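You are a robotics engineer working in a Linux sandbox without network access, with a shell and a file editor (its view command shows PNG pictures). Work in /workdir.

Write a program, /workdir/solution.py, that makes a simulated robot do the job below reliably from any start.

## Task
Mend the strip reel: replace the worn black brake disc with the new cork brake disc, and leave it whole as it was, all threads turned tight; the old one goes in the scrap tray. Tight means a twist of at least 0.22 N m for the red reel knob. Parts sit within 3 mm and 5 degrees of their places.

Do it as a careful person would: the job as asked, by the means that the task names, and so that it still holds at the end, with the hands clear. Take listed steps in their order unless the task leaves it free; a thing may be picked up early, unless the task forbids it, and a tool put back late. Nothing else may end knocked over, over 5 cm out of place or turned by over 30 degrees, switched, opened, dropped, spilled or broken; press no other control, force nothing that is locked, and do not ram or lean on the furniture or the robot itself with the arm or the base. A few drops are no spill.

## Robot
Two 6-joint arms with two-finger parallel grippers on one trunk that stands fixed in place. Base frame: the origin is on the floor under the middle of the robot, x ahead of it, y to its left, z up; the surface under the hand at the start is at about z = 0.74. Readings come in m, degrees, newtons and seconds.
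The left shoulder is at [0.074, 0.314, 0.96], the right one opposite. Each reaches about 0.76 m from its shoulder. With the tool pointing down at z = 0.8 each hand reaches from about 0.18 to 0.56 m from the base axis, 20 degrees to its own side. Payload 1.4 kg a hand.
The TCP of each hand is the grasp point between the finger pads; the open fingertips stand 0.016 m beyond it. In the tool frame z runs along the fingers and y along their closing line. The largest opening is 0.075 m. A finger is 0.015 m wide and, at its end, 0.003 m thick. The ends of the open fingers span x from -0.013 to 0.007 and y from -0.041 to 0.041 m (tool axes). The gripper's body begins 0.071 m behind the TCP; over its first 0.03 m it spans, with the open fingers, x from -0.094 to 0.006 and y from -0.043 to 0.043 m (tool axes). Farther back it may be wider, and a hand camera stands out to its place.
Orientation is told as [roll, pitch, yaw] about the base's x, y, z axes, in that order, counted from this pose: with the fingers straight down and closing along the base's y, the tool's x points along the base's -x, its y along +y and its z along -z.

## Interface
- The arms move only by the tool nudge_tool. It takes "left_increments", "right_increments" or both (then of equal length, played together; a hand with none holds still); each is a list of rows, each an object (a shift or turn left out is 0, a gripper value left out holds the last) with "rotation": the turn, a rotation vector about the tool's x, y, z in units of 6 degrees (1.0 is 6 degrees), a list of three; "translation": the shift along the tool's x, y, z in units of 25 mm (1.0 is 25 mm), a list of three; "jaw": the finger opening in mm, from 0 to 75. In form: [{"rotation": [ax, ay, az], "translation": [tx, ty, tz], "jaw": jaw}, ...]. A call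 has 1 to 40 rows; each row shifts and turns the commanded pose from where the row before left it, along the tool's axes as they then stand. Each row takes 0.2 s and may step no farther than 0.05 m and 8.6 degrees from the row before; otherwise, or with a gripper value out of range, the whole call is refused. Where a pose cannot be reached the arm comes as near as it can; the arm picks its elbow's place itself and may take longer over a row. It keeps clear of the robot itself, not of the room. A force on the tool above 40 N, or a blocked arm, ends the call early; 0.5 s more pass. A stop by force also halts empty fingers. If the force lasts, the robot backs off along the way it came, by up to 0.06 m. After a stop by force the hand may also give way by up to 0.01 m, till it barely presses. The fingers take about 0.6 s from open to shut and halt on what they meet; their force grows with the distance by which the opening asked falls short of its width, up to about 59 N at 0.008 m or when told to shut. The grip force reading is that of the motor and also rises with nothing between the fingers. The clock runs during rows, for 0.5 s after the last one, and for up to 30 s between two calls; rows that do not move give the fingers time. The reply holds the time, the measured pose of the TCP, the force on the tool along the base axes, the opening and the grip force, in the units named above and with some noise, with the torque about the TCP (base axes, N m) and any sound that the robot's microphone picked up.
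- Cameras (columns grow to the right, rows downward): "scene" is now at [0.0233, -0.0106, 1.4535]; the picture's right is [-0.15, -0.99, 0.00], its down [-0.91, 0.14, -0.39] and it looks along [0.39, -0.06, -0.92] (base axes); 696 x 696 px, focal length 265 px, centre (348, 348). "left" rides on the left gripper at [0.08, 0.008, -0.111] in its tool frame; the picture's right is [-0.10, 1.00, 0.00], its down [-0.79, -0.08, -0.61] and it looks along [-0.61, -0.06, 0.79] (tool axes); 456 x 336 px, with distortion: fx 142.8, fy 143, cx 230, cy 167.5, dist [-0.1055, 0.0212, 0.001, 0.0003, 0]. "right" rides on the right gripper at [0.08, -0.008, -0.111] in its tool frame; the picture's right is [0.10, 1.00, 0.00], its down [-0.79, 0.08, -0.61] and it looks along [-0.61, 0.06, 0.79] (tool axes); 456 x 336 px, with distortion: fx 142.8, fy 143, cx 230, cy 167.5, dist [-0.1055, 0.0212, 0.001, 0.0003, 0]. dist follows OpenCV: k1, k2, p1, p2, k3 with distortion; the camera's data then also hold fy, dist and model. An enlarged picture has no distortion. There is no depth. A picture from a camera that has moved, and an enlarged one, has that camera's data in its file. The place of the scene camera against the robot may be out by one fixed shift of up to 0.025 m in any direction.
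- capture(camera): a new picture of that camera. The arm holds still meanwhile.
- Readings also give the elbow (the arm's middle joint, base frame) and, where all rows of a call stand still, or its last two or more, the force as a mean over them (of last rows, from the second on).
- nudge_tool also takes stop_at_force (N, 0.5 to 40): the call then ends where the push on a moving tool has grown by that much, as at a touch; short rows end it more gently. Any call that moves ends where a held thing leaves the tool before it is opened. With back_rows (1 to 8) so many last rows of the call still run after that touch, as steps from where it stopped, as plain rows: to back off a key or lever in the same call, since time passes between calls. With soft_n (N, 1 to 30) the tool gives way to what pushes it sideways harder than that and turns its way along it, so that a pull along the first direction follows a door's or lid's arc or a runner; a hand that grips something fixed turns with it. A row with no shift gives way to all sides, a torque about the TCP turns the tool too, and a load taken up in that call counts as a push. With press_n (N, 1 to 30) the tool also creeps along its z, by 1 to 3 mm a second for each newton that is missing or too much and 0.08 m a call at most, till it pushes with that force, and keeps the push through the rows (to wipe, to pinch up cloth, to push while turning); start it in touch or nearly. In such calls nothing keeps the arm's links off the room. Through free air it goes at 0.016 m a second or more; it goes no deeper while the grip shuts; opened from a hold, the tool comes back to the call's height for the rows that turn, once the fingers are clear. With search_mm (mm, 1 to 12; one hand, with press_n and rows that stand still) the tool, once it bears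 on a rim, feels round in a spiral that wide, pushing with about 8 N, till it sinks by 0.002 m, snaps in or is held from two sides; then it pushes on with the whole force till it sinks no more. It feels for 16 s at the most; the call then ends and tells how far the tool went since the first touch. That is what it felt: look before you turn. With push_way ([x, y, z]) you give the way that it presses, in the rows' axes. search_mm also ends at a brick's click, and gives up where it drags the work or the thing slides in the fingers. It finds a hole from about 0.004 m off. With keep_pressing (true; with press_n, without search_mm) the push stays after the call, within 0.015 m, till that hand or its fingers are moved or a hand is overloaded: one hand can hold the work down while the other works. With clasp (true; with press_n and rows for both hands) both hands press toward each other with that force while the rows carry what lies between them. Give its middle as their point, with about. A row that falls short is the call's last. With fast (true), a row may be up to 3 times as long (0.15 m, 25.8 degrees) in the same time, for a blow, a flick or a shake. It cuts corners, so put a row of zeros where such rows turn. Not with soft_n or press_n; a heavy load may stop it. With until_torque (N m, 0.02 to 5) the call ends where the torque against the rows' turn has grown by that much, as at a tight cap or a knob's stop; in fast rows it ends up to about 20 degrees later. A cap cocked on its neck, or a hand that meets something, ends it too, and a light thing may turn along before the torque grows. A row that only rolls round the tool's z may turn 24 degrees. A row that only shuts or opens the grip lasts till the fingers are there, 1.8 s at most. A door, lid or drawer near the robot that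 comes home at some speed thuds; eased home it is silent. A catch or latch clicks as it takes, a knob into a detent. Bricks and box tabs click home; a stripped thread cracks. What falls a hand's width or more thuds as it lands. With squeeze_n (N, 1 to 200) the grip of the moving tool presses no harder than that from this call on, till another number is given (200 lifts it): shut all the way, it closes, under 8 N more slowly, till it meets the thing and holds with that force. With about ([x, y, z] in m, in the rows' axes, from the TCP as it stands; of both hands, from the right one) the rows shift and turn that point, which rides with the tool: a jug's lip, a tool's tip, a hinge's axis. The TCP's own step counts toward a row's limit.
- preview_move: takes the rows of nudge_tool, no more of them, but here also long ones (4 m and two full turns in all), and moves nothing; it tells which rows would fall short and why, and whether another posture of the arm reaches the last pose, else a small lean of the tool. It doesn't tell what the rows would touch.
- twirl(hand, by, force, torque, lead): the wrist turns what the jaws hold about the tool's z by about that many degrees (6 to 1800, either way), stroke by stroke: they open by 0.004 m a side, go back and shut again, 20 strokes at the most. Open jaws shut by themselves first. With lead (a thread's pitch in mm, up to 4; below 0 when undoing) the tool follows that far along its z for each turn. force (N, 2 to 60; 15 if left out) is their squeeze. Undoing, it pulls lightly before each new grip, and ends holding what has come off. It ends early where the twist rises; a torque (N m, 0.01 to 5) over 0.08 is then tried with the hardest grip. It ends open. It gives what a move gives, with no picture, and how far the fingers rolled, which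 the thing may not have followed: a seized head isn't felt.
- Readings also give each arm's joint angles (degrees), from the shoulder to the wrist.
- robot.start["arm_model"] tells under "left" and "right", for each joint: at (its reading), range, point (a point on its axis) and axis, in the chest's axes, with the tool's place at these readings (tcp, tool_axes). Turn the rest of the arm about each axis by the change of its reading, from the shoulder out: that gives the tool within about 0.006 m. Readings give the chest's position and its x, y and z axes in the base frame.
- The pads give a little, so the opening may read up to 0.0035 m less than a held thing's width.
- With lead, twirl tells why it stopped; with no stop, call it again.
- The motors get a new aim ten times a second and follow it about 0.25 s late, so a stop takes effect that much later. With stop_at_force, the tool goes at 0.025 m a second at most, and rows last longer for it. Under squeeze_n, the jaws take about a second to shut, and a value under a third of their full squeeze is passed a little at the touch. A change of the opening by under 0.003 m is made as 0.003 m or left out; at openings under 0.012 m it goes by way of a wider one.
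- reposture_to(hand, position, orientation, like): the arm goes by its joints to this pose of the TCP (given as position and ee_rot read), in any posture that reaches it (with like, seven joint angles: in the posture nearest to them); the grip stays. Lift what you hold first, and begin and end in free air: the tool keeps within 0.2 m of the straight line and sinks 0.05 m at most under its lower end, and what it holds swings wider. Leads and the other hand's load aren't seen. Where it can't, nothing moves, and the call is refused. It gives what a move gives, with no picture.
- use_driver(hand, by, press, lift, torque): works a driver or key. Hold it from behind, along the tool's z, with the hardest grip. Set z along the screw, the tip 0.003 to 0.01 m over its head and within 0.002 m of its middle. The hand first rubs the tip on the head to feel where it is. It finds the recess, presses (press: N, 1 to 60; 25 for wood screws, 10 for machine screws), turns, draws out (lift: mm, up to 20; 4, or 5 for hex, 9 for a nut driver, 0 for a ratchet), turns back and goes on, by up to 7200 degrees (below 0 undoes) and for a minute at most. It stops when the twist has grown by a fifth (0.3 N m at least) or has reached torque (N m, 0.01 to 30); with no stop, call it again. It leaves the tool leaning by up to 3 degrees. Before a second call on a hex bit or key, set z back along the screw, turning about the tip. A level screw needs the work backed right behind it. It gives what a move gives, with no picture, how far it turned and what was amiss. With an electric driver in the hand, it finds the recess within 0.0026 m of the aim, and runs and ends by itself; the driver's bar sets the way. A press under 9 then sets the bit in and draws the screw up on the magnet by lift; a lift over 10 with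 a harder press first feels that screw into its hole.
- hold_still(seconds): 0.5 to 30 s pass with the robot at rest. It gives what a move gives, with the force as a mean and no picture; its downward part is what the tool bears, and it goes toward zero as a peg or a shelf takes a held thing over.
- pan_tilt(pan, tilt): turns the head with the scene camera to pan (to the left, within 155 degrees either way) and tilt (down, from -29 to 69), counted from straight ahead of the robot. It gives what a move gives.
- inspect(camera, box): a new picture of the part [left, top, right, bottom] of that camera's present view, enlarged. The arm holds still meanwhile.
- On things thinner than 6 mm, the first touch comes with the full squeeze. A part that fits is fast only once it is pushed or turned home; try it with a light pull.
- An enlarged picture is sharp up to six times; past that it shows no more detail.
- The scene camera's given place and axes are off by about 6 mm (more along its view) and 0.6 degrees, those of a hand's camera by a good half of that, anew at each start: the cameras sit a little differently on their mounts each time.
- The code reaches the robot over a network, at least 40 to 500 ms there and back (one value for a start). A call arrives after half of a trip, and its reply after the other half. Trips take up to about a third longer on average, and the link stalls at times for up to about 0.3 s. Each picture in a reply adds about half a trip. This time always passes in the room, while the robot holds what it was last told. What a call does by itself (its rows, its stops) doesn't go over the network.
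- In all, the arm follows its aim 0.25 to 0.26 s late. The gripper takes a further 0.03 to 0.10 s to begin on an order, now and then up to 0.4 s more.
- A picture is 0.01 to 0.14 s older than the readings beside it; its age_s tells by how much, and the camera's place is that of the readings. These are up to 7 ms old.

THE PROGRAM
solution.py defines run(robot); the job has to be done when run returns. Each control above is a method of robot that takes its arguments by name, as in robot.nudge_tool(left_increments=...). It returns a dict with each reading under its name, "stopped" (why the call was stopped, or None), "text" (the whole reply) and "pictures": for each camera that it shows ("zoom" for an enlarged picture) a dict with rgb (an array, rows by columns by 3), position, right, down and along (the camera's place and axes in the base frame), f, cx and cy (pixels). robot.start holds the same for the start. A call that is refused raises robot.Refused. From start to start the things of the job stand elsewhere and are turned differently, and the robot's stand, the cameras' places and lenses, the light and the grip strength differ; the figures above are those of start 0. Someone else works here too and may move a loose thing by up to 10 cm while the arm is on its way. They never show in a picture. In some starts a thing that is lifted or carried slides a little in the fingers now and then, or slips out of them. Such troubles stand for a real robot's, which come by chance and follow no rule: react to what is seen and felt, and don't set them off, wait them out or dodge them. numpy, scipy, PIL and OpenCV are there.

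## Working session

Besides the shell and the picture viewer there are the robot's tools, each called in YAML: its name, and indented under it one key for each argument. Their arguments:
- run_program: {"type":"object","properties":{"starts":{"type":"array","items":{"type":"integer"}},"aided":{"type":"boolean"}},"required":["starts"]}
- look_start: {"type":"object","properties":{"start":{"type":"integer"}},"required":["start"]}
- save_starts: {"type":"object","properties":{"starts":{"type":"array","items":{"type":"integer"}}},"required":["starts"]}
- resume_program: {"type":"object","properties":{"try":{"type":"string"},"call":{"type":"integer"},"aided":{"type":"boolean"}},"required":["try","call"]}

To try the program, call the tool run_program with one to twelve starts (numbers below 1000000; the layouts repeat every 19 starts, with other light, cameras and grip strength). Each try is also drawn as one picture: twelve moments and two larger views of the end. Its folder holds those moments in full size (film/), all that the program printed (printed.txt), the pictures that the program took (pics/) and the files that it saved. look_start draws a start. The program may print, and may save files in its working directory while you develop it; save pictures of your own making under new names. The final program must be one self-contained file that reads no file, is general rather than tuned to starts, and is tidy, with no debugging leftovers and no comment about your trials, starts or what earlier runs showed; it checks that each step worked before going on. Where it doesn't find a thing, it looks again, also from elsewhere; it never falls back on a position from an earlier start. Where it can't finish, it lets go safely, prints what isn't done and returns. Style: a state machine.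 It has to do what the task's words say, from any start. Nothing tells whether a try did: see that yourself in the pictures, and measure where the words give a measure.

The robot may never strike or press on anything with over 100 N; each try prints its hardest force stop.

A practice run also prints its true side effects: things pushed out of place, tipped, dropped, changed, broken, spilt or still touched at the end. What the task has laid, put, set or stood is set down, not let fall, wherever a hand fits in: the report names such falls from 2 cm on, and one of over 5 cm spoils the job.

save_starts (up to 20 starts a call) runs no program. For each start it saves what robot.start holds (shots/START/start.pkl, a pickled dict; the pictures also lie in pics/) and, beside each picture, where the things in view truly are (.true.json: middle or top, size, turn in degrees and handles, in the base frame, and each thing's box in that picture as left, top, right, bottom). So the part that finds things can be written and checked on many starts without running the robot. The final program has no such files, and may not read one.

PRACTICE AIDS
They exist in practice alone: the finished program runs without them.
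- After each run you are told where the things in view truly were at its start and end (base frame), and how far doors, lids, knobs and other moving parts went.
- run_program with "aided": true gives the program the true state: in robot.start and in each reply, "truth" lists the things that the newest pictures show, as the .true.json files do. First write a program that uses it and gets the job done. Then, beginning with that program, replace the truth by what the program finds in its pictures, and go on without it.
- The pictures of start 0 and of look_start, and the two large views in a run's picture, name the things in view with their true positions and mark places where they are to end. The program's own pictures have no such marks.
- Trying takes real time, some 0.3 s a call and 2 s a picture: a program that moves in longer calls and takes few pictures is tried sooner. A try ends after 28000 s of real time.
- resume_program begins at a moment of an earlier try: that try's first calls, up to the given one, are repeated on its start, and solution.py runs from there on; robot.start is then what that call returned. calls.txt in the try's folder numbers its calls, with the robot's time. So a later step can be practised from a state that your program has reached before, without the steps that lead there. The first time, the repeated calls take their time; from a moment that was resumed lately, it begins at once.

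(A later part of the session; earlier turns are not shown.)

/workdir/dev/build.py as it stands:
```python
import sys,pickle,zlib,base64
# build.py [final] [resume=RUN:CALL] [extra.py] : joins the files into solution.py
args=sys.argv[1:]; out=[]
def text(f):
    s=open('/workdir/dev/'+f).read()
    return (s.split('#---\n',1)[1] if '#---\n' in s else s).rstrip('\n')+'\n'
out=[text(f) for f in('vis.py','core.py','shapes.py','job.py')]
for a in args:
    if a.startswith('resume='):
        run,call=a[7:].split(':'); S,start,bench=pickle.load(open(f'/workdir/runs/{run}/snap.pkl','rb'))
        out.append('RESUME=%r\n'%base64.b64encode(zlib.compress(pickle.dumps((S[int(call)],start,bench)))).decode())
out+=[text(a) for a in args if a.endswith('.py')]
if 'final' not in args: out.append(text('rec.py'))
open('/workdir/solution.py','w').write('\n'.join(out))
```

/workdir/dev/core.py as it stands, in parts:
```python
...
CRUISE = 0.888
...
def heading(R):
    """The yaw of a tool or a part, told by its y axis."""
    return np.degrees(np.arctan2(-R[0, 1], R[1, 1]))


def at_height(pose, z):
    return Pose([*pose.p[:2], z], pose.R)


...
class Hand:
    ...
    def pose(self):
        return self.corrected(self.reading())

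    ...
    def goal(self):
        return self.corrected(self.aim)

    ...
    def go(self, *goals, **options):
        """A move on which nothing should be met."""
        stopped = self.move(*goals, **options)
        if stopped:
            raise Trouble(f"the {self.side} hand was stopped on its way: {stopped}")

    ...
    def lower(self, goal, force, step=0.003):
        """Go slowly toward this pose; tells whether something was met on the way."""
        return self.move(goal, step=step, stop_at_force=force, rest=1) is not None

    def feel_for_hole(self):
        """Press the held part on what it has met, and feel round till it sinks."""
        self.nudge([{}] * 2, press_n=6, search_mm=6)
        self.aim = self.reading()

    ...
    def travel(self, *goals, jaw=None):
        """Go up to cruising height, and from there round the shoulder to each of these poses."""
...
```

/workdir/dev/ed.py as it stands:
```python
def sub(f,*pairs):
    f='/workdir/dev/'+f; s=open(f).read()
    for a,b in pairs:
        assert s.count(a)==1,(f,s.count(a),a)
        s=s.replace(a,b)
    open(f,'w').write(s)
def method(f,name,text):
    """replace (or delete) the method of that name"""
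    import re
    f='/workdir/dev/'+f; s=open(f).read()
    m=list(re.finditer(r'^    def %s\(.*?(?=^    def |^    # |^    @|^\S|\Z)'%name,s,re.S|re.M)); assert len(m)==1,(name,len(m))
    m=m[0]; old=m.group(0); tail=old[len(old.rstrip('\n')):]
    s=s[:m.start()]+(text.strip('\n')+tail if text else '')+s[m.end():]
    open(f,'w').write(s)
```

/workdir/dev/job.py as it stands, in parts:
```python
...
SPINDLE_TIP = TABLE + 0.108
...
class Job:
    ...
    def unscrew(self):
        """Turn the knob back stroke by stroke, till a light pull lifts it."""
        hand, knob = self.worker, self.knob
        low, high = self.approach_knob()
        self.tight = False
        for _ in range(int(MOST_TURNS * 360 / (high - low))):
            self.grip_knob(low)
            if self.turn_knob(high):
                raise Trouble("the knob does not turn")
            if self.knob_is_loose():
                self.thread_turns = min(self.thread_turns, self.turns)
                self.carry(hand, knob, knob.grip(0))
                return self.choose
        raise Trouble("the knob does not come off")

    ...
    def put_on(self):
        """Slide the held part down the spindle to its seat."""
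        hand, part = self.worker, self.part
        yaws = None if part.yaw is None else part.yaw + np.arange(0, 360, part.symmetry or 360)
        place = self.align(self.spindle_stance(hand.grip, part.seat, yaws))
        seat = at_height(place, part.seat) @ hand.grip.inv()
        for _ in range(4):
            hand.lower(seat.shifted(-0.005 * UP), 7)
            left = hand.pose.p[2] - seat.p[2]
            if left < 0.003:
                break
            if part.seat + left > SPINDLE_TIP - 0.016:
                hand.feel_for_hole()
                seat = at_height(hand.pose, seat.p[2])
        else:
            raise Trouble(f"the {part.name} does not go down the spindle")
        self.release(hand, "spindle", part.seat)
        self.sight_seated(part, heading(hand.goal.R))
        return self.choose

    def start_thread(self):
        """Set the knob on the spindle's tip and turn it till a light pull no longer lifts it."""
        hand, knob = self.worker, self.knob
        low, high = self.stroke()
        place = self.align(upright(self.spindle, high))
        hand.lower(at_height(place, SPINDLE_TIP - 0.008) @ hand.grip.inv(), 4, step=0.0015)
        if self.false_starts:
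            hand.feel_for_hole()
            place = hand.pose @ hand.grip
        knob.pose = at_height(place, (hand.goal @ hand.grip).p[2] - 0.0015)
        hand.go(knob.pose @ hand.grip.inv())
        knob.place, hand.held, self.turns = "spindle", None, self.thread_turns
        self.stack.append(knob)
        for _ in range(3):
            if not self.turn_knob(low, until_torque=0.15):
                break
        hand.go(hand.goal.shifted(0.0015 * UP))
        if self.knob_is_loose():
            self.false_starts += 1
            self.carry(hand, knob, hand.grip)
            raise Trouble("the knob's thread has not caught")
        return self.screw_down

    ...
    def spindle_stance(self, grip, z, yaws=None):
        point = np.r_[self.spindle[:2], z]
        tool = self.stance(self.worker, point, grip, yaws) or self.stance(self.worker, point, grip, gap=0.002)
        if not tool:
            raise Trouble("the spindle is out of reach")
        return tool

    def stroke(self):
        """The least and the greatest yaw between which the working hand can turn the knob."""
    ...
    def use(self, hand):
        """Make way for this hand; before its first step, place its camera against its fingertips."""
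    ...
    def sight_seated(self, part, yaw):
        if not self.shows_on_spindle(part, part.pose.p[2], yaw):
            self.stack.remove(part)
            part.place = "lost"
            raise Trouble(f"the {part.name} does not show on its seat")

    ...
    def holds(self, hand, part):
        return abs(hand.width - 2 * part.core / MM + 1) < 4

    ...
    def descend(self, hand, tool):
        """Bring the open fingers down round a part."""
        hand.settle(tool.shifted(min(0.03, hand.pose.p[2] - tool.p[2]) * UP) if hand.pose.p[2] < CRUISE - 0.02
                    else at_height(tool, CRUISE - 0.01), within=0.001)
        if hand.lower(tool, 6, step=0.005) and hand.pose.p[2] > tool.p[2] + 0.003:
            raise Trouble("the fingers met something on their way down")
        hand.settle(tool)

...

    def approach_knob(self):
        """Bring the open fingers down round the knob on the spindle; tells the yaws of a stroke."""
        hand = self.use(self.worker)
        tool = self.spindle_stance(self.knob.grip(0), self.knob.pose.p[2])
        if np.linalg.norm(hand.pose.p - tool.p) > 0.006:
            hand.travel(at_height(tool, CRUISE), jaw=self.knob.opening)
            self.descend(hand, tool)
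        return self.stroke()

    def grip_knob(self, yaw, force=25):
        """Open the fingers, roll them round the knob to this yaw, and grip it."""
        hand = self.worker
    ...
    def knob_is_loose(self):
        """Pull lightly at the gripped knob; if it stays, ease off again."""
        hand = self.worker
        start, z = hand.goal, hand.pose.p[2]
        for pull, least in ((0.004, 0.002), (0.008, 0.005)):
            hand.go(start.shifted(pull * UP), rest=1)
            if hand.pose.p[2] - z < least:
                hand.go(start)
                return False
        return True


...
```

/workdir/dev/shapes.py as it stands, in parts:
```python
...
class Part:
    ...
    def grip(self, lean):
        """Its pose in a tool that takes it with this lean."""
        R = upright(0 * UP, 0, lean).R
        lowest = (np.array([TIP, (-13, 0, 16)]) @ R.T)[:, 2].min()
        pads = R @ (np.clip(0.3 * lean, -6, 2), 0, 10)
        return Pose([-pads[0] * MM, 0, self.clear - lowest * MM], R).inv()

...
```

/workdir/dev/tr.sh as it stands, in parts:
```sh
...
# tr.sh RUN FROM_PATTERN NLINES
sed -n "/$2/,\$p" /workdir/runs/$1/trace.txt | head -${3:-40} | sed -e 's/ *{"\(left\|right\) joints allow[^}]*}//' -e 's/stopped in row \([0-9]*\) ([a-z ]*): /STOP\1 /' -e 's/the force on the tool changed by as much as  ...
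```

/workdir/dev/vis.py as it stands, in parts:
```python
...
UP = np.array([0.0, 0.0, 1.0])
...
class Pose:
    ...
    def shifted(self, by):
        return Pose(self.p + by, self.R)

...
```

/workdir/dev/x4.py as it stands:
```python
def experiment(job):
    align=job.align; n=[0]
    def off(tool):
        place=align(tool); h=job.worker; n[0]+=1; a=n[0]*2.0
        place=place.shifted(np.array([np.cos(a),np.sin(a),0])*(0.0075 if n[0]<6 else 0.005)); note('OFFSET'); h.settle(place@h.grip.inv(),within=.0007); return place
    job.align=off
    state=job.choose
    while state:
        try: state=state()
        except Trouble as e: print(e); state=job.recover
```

```bash
cd /workdir/dev; grep -A12 "^OFFSET" ../runs/022_start58/trace.txt | grep "stop_at\|search\|until\|!!\|==\|OFFS" | sed -e 's/ *{"\(left\|right\) joints allow[^}]*}//' -e 's/stopped in row \([0-9]*\) ([a-z ]*): /STOP\1 /' -e 's/the force on the tool changed by as much as was asked.*/force/' -e 's/  */ /g' -e 's/ t[0-9]* l / /' -e 's/ Tz [-0-9.]*//' | cut -c1-330 | head -50
```

```text
OFFSET
 #9 n29 {'stop_at_force': 7} p [418.5 138.2 865.3] yaw -24.9 F [-0.7, 0.8, 0.0] w 52.8 27.2 STOP5 force
 #10 n2 {'press_n': 6, 'search_mm': 6} p [420.7 132.4 838.8] yaw -24.9 F [-0.8, 0.1, 0.6] w 51.7 28.4 STOP2 it sank and bears again, or is held from two sides; the commanded pose is now the measured one {'the left tool went since the first touch': [0.0029, -0.005, -0.0263]}
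 #11 n19 {'stop_at_force': 7} p [420.7 132.3 838.4] yaw -24.9 F [0.0, 0.2, -0.2] w 51.7 29.5 STOP2 force
 #12 n19 {'stop_at_force': 7} p [421.2 132.7 837.8] yaw -24.8 F [-0.9, -0.1, -0.9] w 51.7 29.3 STOP4 force
 #13 n18 {'stop_at_force': 7} p [420.9 132.2 837.8] yaw -24.9 F [-0.9, 1.1, 0.1] w 51.7 28.5 STOP3 force
!! the new cork brake disc does not go down the spindle
== recover disc call 13 t496
== put_on disc call 13 t496
OFFSET
 #23 n29 {'stop_at_force': 7} p [416. 126.4 864.2] yaw -24.9 F [1.2, -1.4, 1.3] w 51.7 28.9 STOP4 force
 #24 n2 {'press_n': 6, 'search_mm': 6} p [421.6 132.3 790.5] yaw -25.1 F [2.1, -1.7, 2.0] w 51.6 27.9 STOP2 it sank and bears again, or is held from two sides; the commanded pose is now the measured one {'the left tool went since the first touch': [0.0055, 0.0065, -0.0736]}
 #25 n3 {'stop_at_force': 7} p [421.5 132.3 790.4] yaw -25.1 F [1.7, 0.1, 1.5] w 51.6 28.1 STOP2 force
== pick_up reel call 30 t534
OFFSET
 #50 n25 {'stop_at_force': 7} p [428.9 129.3 876.5] yaw -25.1 F [2.0, -1.0, 0.5] w 27.6 28.2 STOP3 force
 #51 n2 {'press_n': 6, 'search_mm': 6} p [422.8 132. 814.3] yaw -24.8 F [-0.4, 0.8, -1.0] w 27.6 27.7 STOP2 it sank and bears again, or is held from two sides; the commanded pose is now the measured one {'the left tool went since the first touch': [-0.0057, 0.004, -0.062]}
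 #52 n4 {'stop_at_force': 7} p [423.1 132.5 814.2] yaw -24.7 F [0.1, 0.0, 1.7] w 27.6 27.9 STOP4 force
== pick_up keeper call 57 t580
OFFSET
 #78 n23 {'stop_at_force': 7} p [421.3 137.7 855.3] yaw -25.0 F [-1.4, 0.4, 0.0] w 43.7 26.2 STOP10 force
 #79 n15 {'stop_at_force': 7} p [420.9 137.6 854.3] yaw -25.1 F [-0.6, 0.2, -0.3] w 43.5 26.1 STOP3 force
 #80 n15 {'stop_at_force': 7} p [420.5 138.3 854.4] yaw -25.1 F [-0.8, -0.3, -0.4] w 43.3 25.9 STOP3 force
 #81 n15 {'stop_at_force': 7} p [420.5 138.3 854.3] yaw -25.1 F [1.3, -0.9, 2.1] w 43.3 25.4 STOP3 force
!! the black star keeper does not go down the spindle
== recover keeper call 81 t612
== put_on keeper call 81 t612
OFFSET
 #89 n23 {'stop_at_force': 7} p [415.4 126.8 854.9] yaw -25.1 F [-1.9, 0.5, -0.3] w 43.3 29.3 STOP10 force
 #90 n2 {'press_n': 6, 'search_mm': 6} p [421.9 129.1 819.1] yaw -25.4 F [-0.2, 0.1, 0.4] w 43.3 29.0 STOP2 it sank and bears again, or is held from two sides; the commanded pose is now the measured one {'the left tool went since the first touch': [0.0069, 0.0035, -0.0357]}
 #91 n4 {'stop_at_force': 7} p [422.3 130. 818.5] yaw -25.3 F [0.0, -0.5, 1.9] w 43.3 28.7 STOP4 force
== pick_up spring call 96 t640
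OFFSET
 #117 n15 {'stop_at_force': 7} p [423. 131.4 838.8] yaw -25.0 F [0.5, -0.1, 0.3] w 20.7 28.5 STOP15 force
== pick_up knob call 122 t678
OFFSET
 #142 n11 {'stop_at_force': 4} p [422.3 135.3 867.8] yaw 65.0 F [-0.6, 0.4, 1.6] w 36.7 28.6 STOP7 force
 #144 n25 {'until_torque': 0.15} p [426.6 136. 868. ] yaw -114.8 F [1.2, -1.2, 6.4] w 36.7 28.4 
== screw_down knob call 147 t716
 #150 n4 {'stop_at_force': 6} p [422.1 130.9 864.1] yaw -25.0 F [-1.1, 0.9, 0.3] w 55.8 0.1 
```

```bash
cd /workdir/dev; python3 - <<'E'
from ed import *
sub('job.py',("""        for _ in range(4):
            hand.lower(seat.shifted(-0.005 * UP), 7)
            left = hand.pose.p[2] - seat.p[2]
            if left < 0.003:
                break
            if part.seat + left > SPINDLE_TIP - 0.016:
                hand.feel_for_hole()
                seat = at_height(hand.pose, seat.p[2])
""","""        for _ in range(4):
            hand.lower(seat.shifted(-0.005 * UP), 7)
            if hand.pose.p[2] - seat.p[2] < 0.003:
                break
            hand.feel_for_hole()
            seat = at_height(hand.pose, seat.p[2])
"""),
("""        hand.go(hand.goal.shifted(0.0015 * UP))
        if self.knob_is_loose():""","""        if self.knob_is_loose():"""),
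("""        start, z = hand.goal, hand.pose.p[2]
""","""        z = hand.pose.p[2]
        start = at_height(hand.goal, max(hand.goal.p[2], z))
"""))
method('job.py','approach_knob','''
    def approach_knob(self):
        """Bring the fingers round the knob on the spindle, unless they hold it; tells the yaws of a stroke."""
        hand, knob = self.use(self.worker), self.knob
        tool = self.spindle_stance(knob.grip(0), knob.pose.p[2])
        if np.linalg.norm(hand.pose.p - tool.p) > 0.008 or not self.holds(hand, knob):
            self.sight_seated(knob, heading(tool.R))
            hand.travel(at_height(tool, CRUISE))
            self.descend(hand, tool)
        return self.stroke()
''')
E
python3 build.py resume=015_start58:250 x4.py
```

```text
(no output)
```

resume_program:
  try: "015_start58"
  call: 250

```text
start 58: the program ran to its end; ended at 1348 s after 380 calls; force stops 0; side effects: none; picture: runs/023_start58/film.png
truly, at the start (base frame, m): new cork brake disc middle [0.473, -0.183, 0.745], turned -26.0 degrees; brass coil reel middle [0.427, 0.13, 0.799], turned -90.0 degrees; black star keeper middle [0.427, 0.13, 0.806], turned -90.0 degrees; yellow brake spring middle [0.427, 0.13, 0.828], turned -90.0 degrees; red reel knob middle [0.427, 0.13, 0.848], turned -90.0 degrees; scrap tray top [0.311, -0.014, 0.744], turned 46.0 degrees; scrap tray middle [0.311, -0.014, 0.752], turned 46.0 degrees
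truly, at the end (base frame, m): new cork brake disc middle [0.426, 0.13, 0.781], turned 78.0 degrees; brass coil reel middle [0.427, 0.13, 0.799], turned -94.0 degrees; black star keeper middle [0.427, 0.129, 0.806], turned -92.0 degrees; yellow brake spring middle [0.427, 0.131, 0.828], turned -94.0 degrees; red reel knob middle [0.427, 0.13, 0.848], turned 86.0 degrees; worn black brake disc middle [0.308, -0.016, 0.749], turned -120.0 degrees; scrap tray top [0.311, -0.014, 0.744], turned 46.0 degrees; white plug middle [0.251, -0.542, 0.747], turned 0.0 degrees; yellow plug middle [0.335, -0.542, 0.747], turned 0.0 degrees
the new cork brake disc does not go down the spindle
the new cork brake disc does not show on its seat
the new cork brake disc does not go down the spindle
the knob's thread has not caught
the knob's thread has not caught
the knob's thread has not caught
Done: the cork disc is in, the knob is tight and the worn disc lies in the tray.
calls 380 t 1348 cpu 24
```

```bash
cd /workdir/dev; sed -n '/== start_thread/,/== screw_down/p' ../runs/023_start58/trace.txt | grep -v "fit v\|spindle v" | sed -e 's/ *{"\(left\|right\) joints allow[^}]*}//' -e 's/stopped in row \([0-9]*\) ([a-z ]*): /STOP\1 /' -e 's/the force on the tool changed by as much as was asked.*/force/' -e 's/  */ /g' -e 's/ t[0-9]* l / /' -e 's/ Tz [-0-9.]*//' -e 's/the commanded pose is now the measured one//' | cut -c1-230 | head -50
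```

```text
== start_thread knob call 233 t971
 #234 n16 p [422.3 130.7 892. ] yaw 65.1 F [-1.2, 0.7, -1.0] w 36.7 25.9 
 #237 n3 p [421.3 132.3 872.5] yaw 65.2 F [-0.3, -0.5, 0.0] w 36.7 26.3 
 #238 n2 p [423.8 130.6 871.8] yaw 65.1 F [-0.9, 1.2, -0.7] w 36.7 25.9 
 #239 n2 p [421.6 130.8 870.9] yaw 65.1 F [1.1, 0.4, -0.1] w 36.7 26.5 
OFFSET
 #240 n2 p [417.2 130.5 871.9] yaw 65.0 F [2.2, -0.1, -1.4] w 36.7 26.2 
 #241 n2 p [417.3 130. 872.3] yaw 64.9 F [0.6, -0.5, -1.1] w 36.7 25.9 
 #242 n11 {'stop_at_force': 4} p [417.9 128.3 868.1] yaw 64.9 F [-0.3, -0.1, 1.0] w 36.7 25.4 STOP7 force
 #243 n1 p [418. 128.2 867.8] yaw 64.8 F [0.5, 0.8, 4.2] w 36.7 25.8 
 #244 n25 {'until_torque': 0.15} p [421.9 131. 866.6] yaw -113.4 F [-0.4, -0.3, 0.3] w 36.7 25.8 STOP25 the torque grew by the amount asked;  
 #245 n4 {'until_torque': 0.15} p [422.2 131.1 866. ] yaw -114.6 F [0.7, -0.3, -1.0] w 36.7 26.6 
 #246 n2 p [421.8 131.1 870.1] yaw -114.6 F [0.3, -0.6, -0.4] w 36.7 26.8 
 #247 n2 p [422. 131.7 874.7] yaw -114.6 F [0.4, 0.2, -1.3] w 36.7 27.0 
 #248 n3 p [422.4 131.4 887.1] yaw -114.6 F [0.3, 0.1, -1.0] w 36.7 27.1 
!! the knob's thread has not caught
== recover knob call 249 t994
== start_thread knob call 249 t994
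 #250 n30 p [420.5 130.7 888.6] yaw 64.7 F [1.6, -1.5, -0.6] w 36.7 26.8 
 #253 n3 p [422. 130.6 873.6] yaw 65.0 F [-0.4, 0.4, 0.3] w 36.7 26.8 
 #254 n2 p [421.9 131.4 872.6] yaw 65.1 F [-0.4, 0.0, 0.3] w 36.7 26.9 
OFFSET
 #255 n2 p [425.8 127.9 872.1] yaw 65.0 F [-1.2, 0.2, -1.1] w 36.7 26.2 
 #256 n2 p [425.5 127.4 871.7] yaw 65.1 F [-0.7, -0.1, -0.3] w 36.7 26.3 
 #257 n2 p [425.9 127.6 873.2] yaw 65.2 F [-0.4, 0.8, -0.8] w 36.7 26.5 
 #258 n11 {'stop_at_force': 4} p [425.8 128.1 868.4] yaw 65.2 F [-0.1, -0.8, 0.4] w 36.7 26.5 STOP6 force
 #259 n2 {'press_n': 6, 'search_mm': 6} p [431.4 132.7 866.9] yaw 64.3 F [-0.9, 1.5, 7.8] w 36.7 26.0 {'the left tool went since the first touch': [0.0051, 0.0056, -0.0003]}
 #260 n1 p [431.5 132.6 866.7] yaw 64.3 F [-2.2, 1.6, 9.4] w 36.7 26.1 
 #261 n25 {'until_torque': 0.15} p [436.5 117.4 863. ] yaw -89.4 F [-1.2, 1.1, -0.4] w 36.6 26.1 STOP22 the torque grew by the amount asked;  
 #262 n7 {'until_torque': 0.15} p [430.6 112.9 863.4] yaw -114.8 F [0.1, -1.6, 2.2] w 36.6 25.5 
 #263 n2 p [429.2 113.5 865.9] yaw -114.9 F [0.0, -0.4, -0.6] w 36.6 26.0 
 #264 n2 p [429.3 113.6 869.4] yaw -114.9 F [0.4, -0.3, -0.2] w 36.6 25.3 
 #265 n4 p [429.2 113. 886.3] yaw -115.1 F [0.2, 1.0, -1.0] w 36.6 25.9 
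!! the knob's thread has not caught
== recover knob call 266 t1038
== start_thread knob call 266 t1038
 #267 n30 p [423.1 132. 888.1] yaw 64.6 F [0.5, -0.6, -0.6] w 36.6 25.7 
 #270 n2 p [421.1 124.1 886.7] yaw 65.2 F [-0.8, 0.3, -0.4] w 36.6 26.0 
 #271 n2 p [421.1 122.5 885.7] yaw 65.0 F [-0.9, -0.3, 1.1] w 36.6 25.8 
OFFSET
 #272 n2 p [422.6 126.8 884.9] yaw 65.3 F [0.2, 0.4, -0.7] w 36.6 25.5 
 #273 n2 p [422.1 127.8 885.1] yaw 64.9 F [-2.2, -0.9, -1.2] w 36.6 25.1 
 #274 n2 p [423.3 128.3 885.9] yaw 65.0 F [-0.7, 0.1, 0.1] w 36.6 26.0 
 #275 n11 {'stop_at_force': 4} p [423.2 128.2 872.6] yaw 65.0 F [-0.7, -1.0, -0.4] w 36.6 25.4 
 #276 n2 {'press_n': 6, 'search_mm': 6} p [413.4 129.7 867. ] yaw 65.3 F [1.0, -0.1, 2.5] w 36.6 25.6 {'the left tool went since the first touch': [-0.0081, 0.0009, -0.0017]}
 #277 n1 p [413.6 130. 866.9] yaw 65.3 F [0.4, -0.5, 4.6] w 36.6 25.2 
 #278 n25 {'until_torque': 0.15} p [416. 148.7 865.8] yaw -115.0 F [0.9, 1.4, 3.2] w 36.6 25.4 
 #279 n2 p [411.6 147.9 867.9] yaw -115.1 F [-0.6, -0.4, 0.1] w 36.6 25.8 
 #280 n2 p [411.8 148.2 872.3] yaw -115.1 F [-0.4, 0.9, -0.6] w 36.6 25.2 
 #281 n3 p [412.6 148.1 885. ] yaw -115.1 F [0.6, 0.4, -2.1] w 36.6 25.9 
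```

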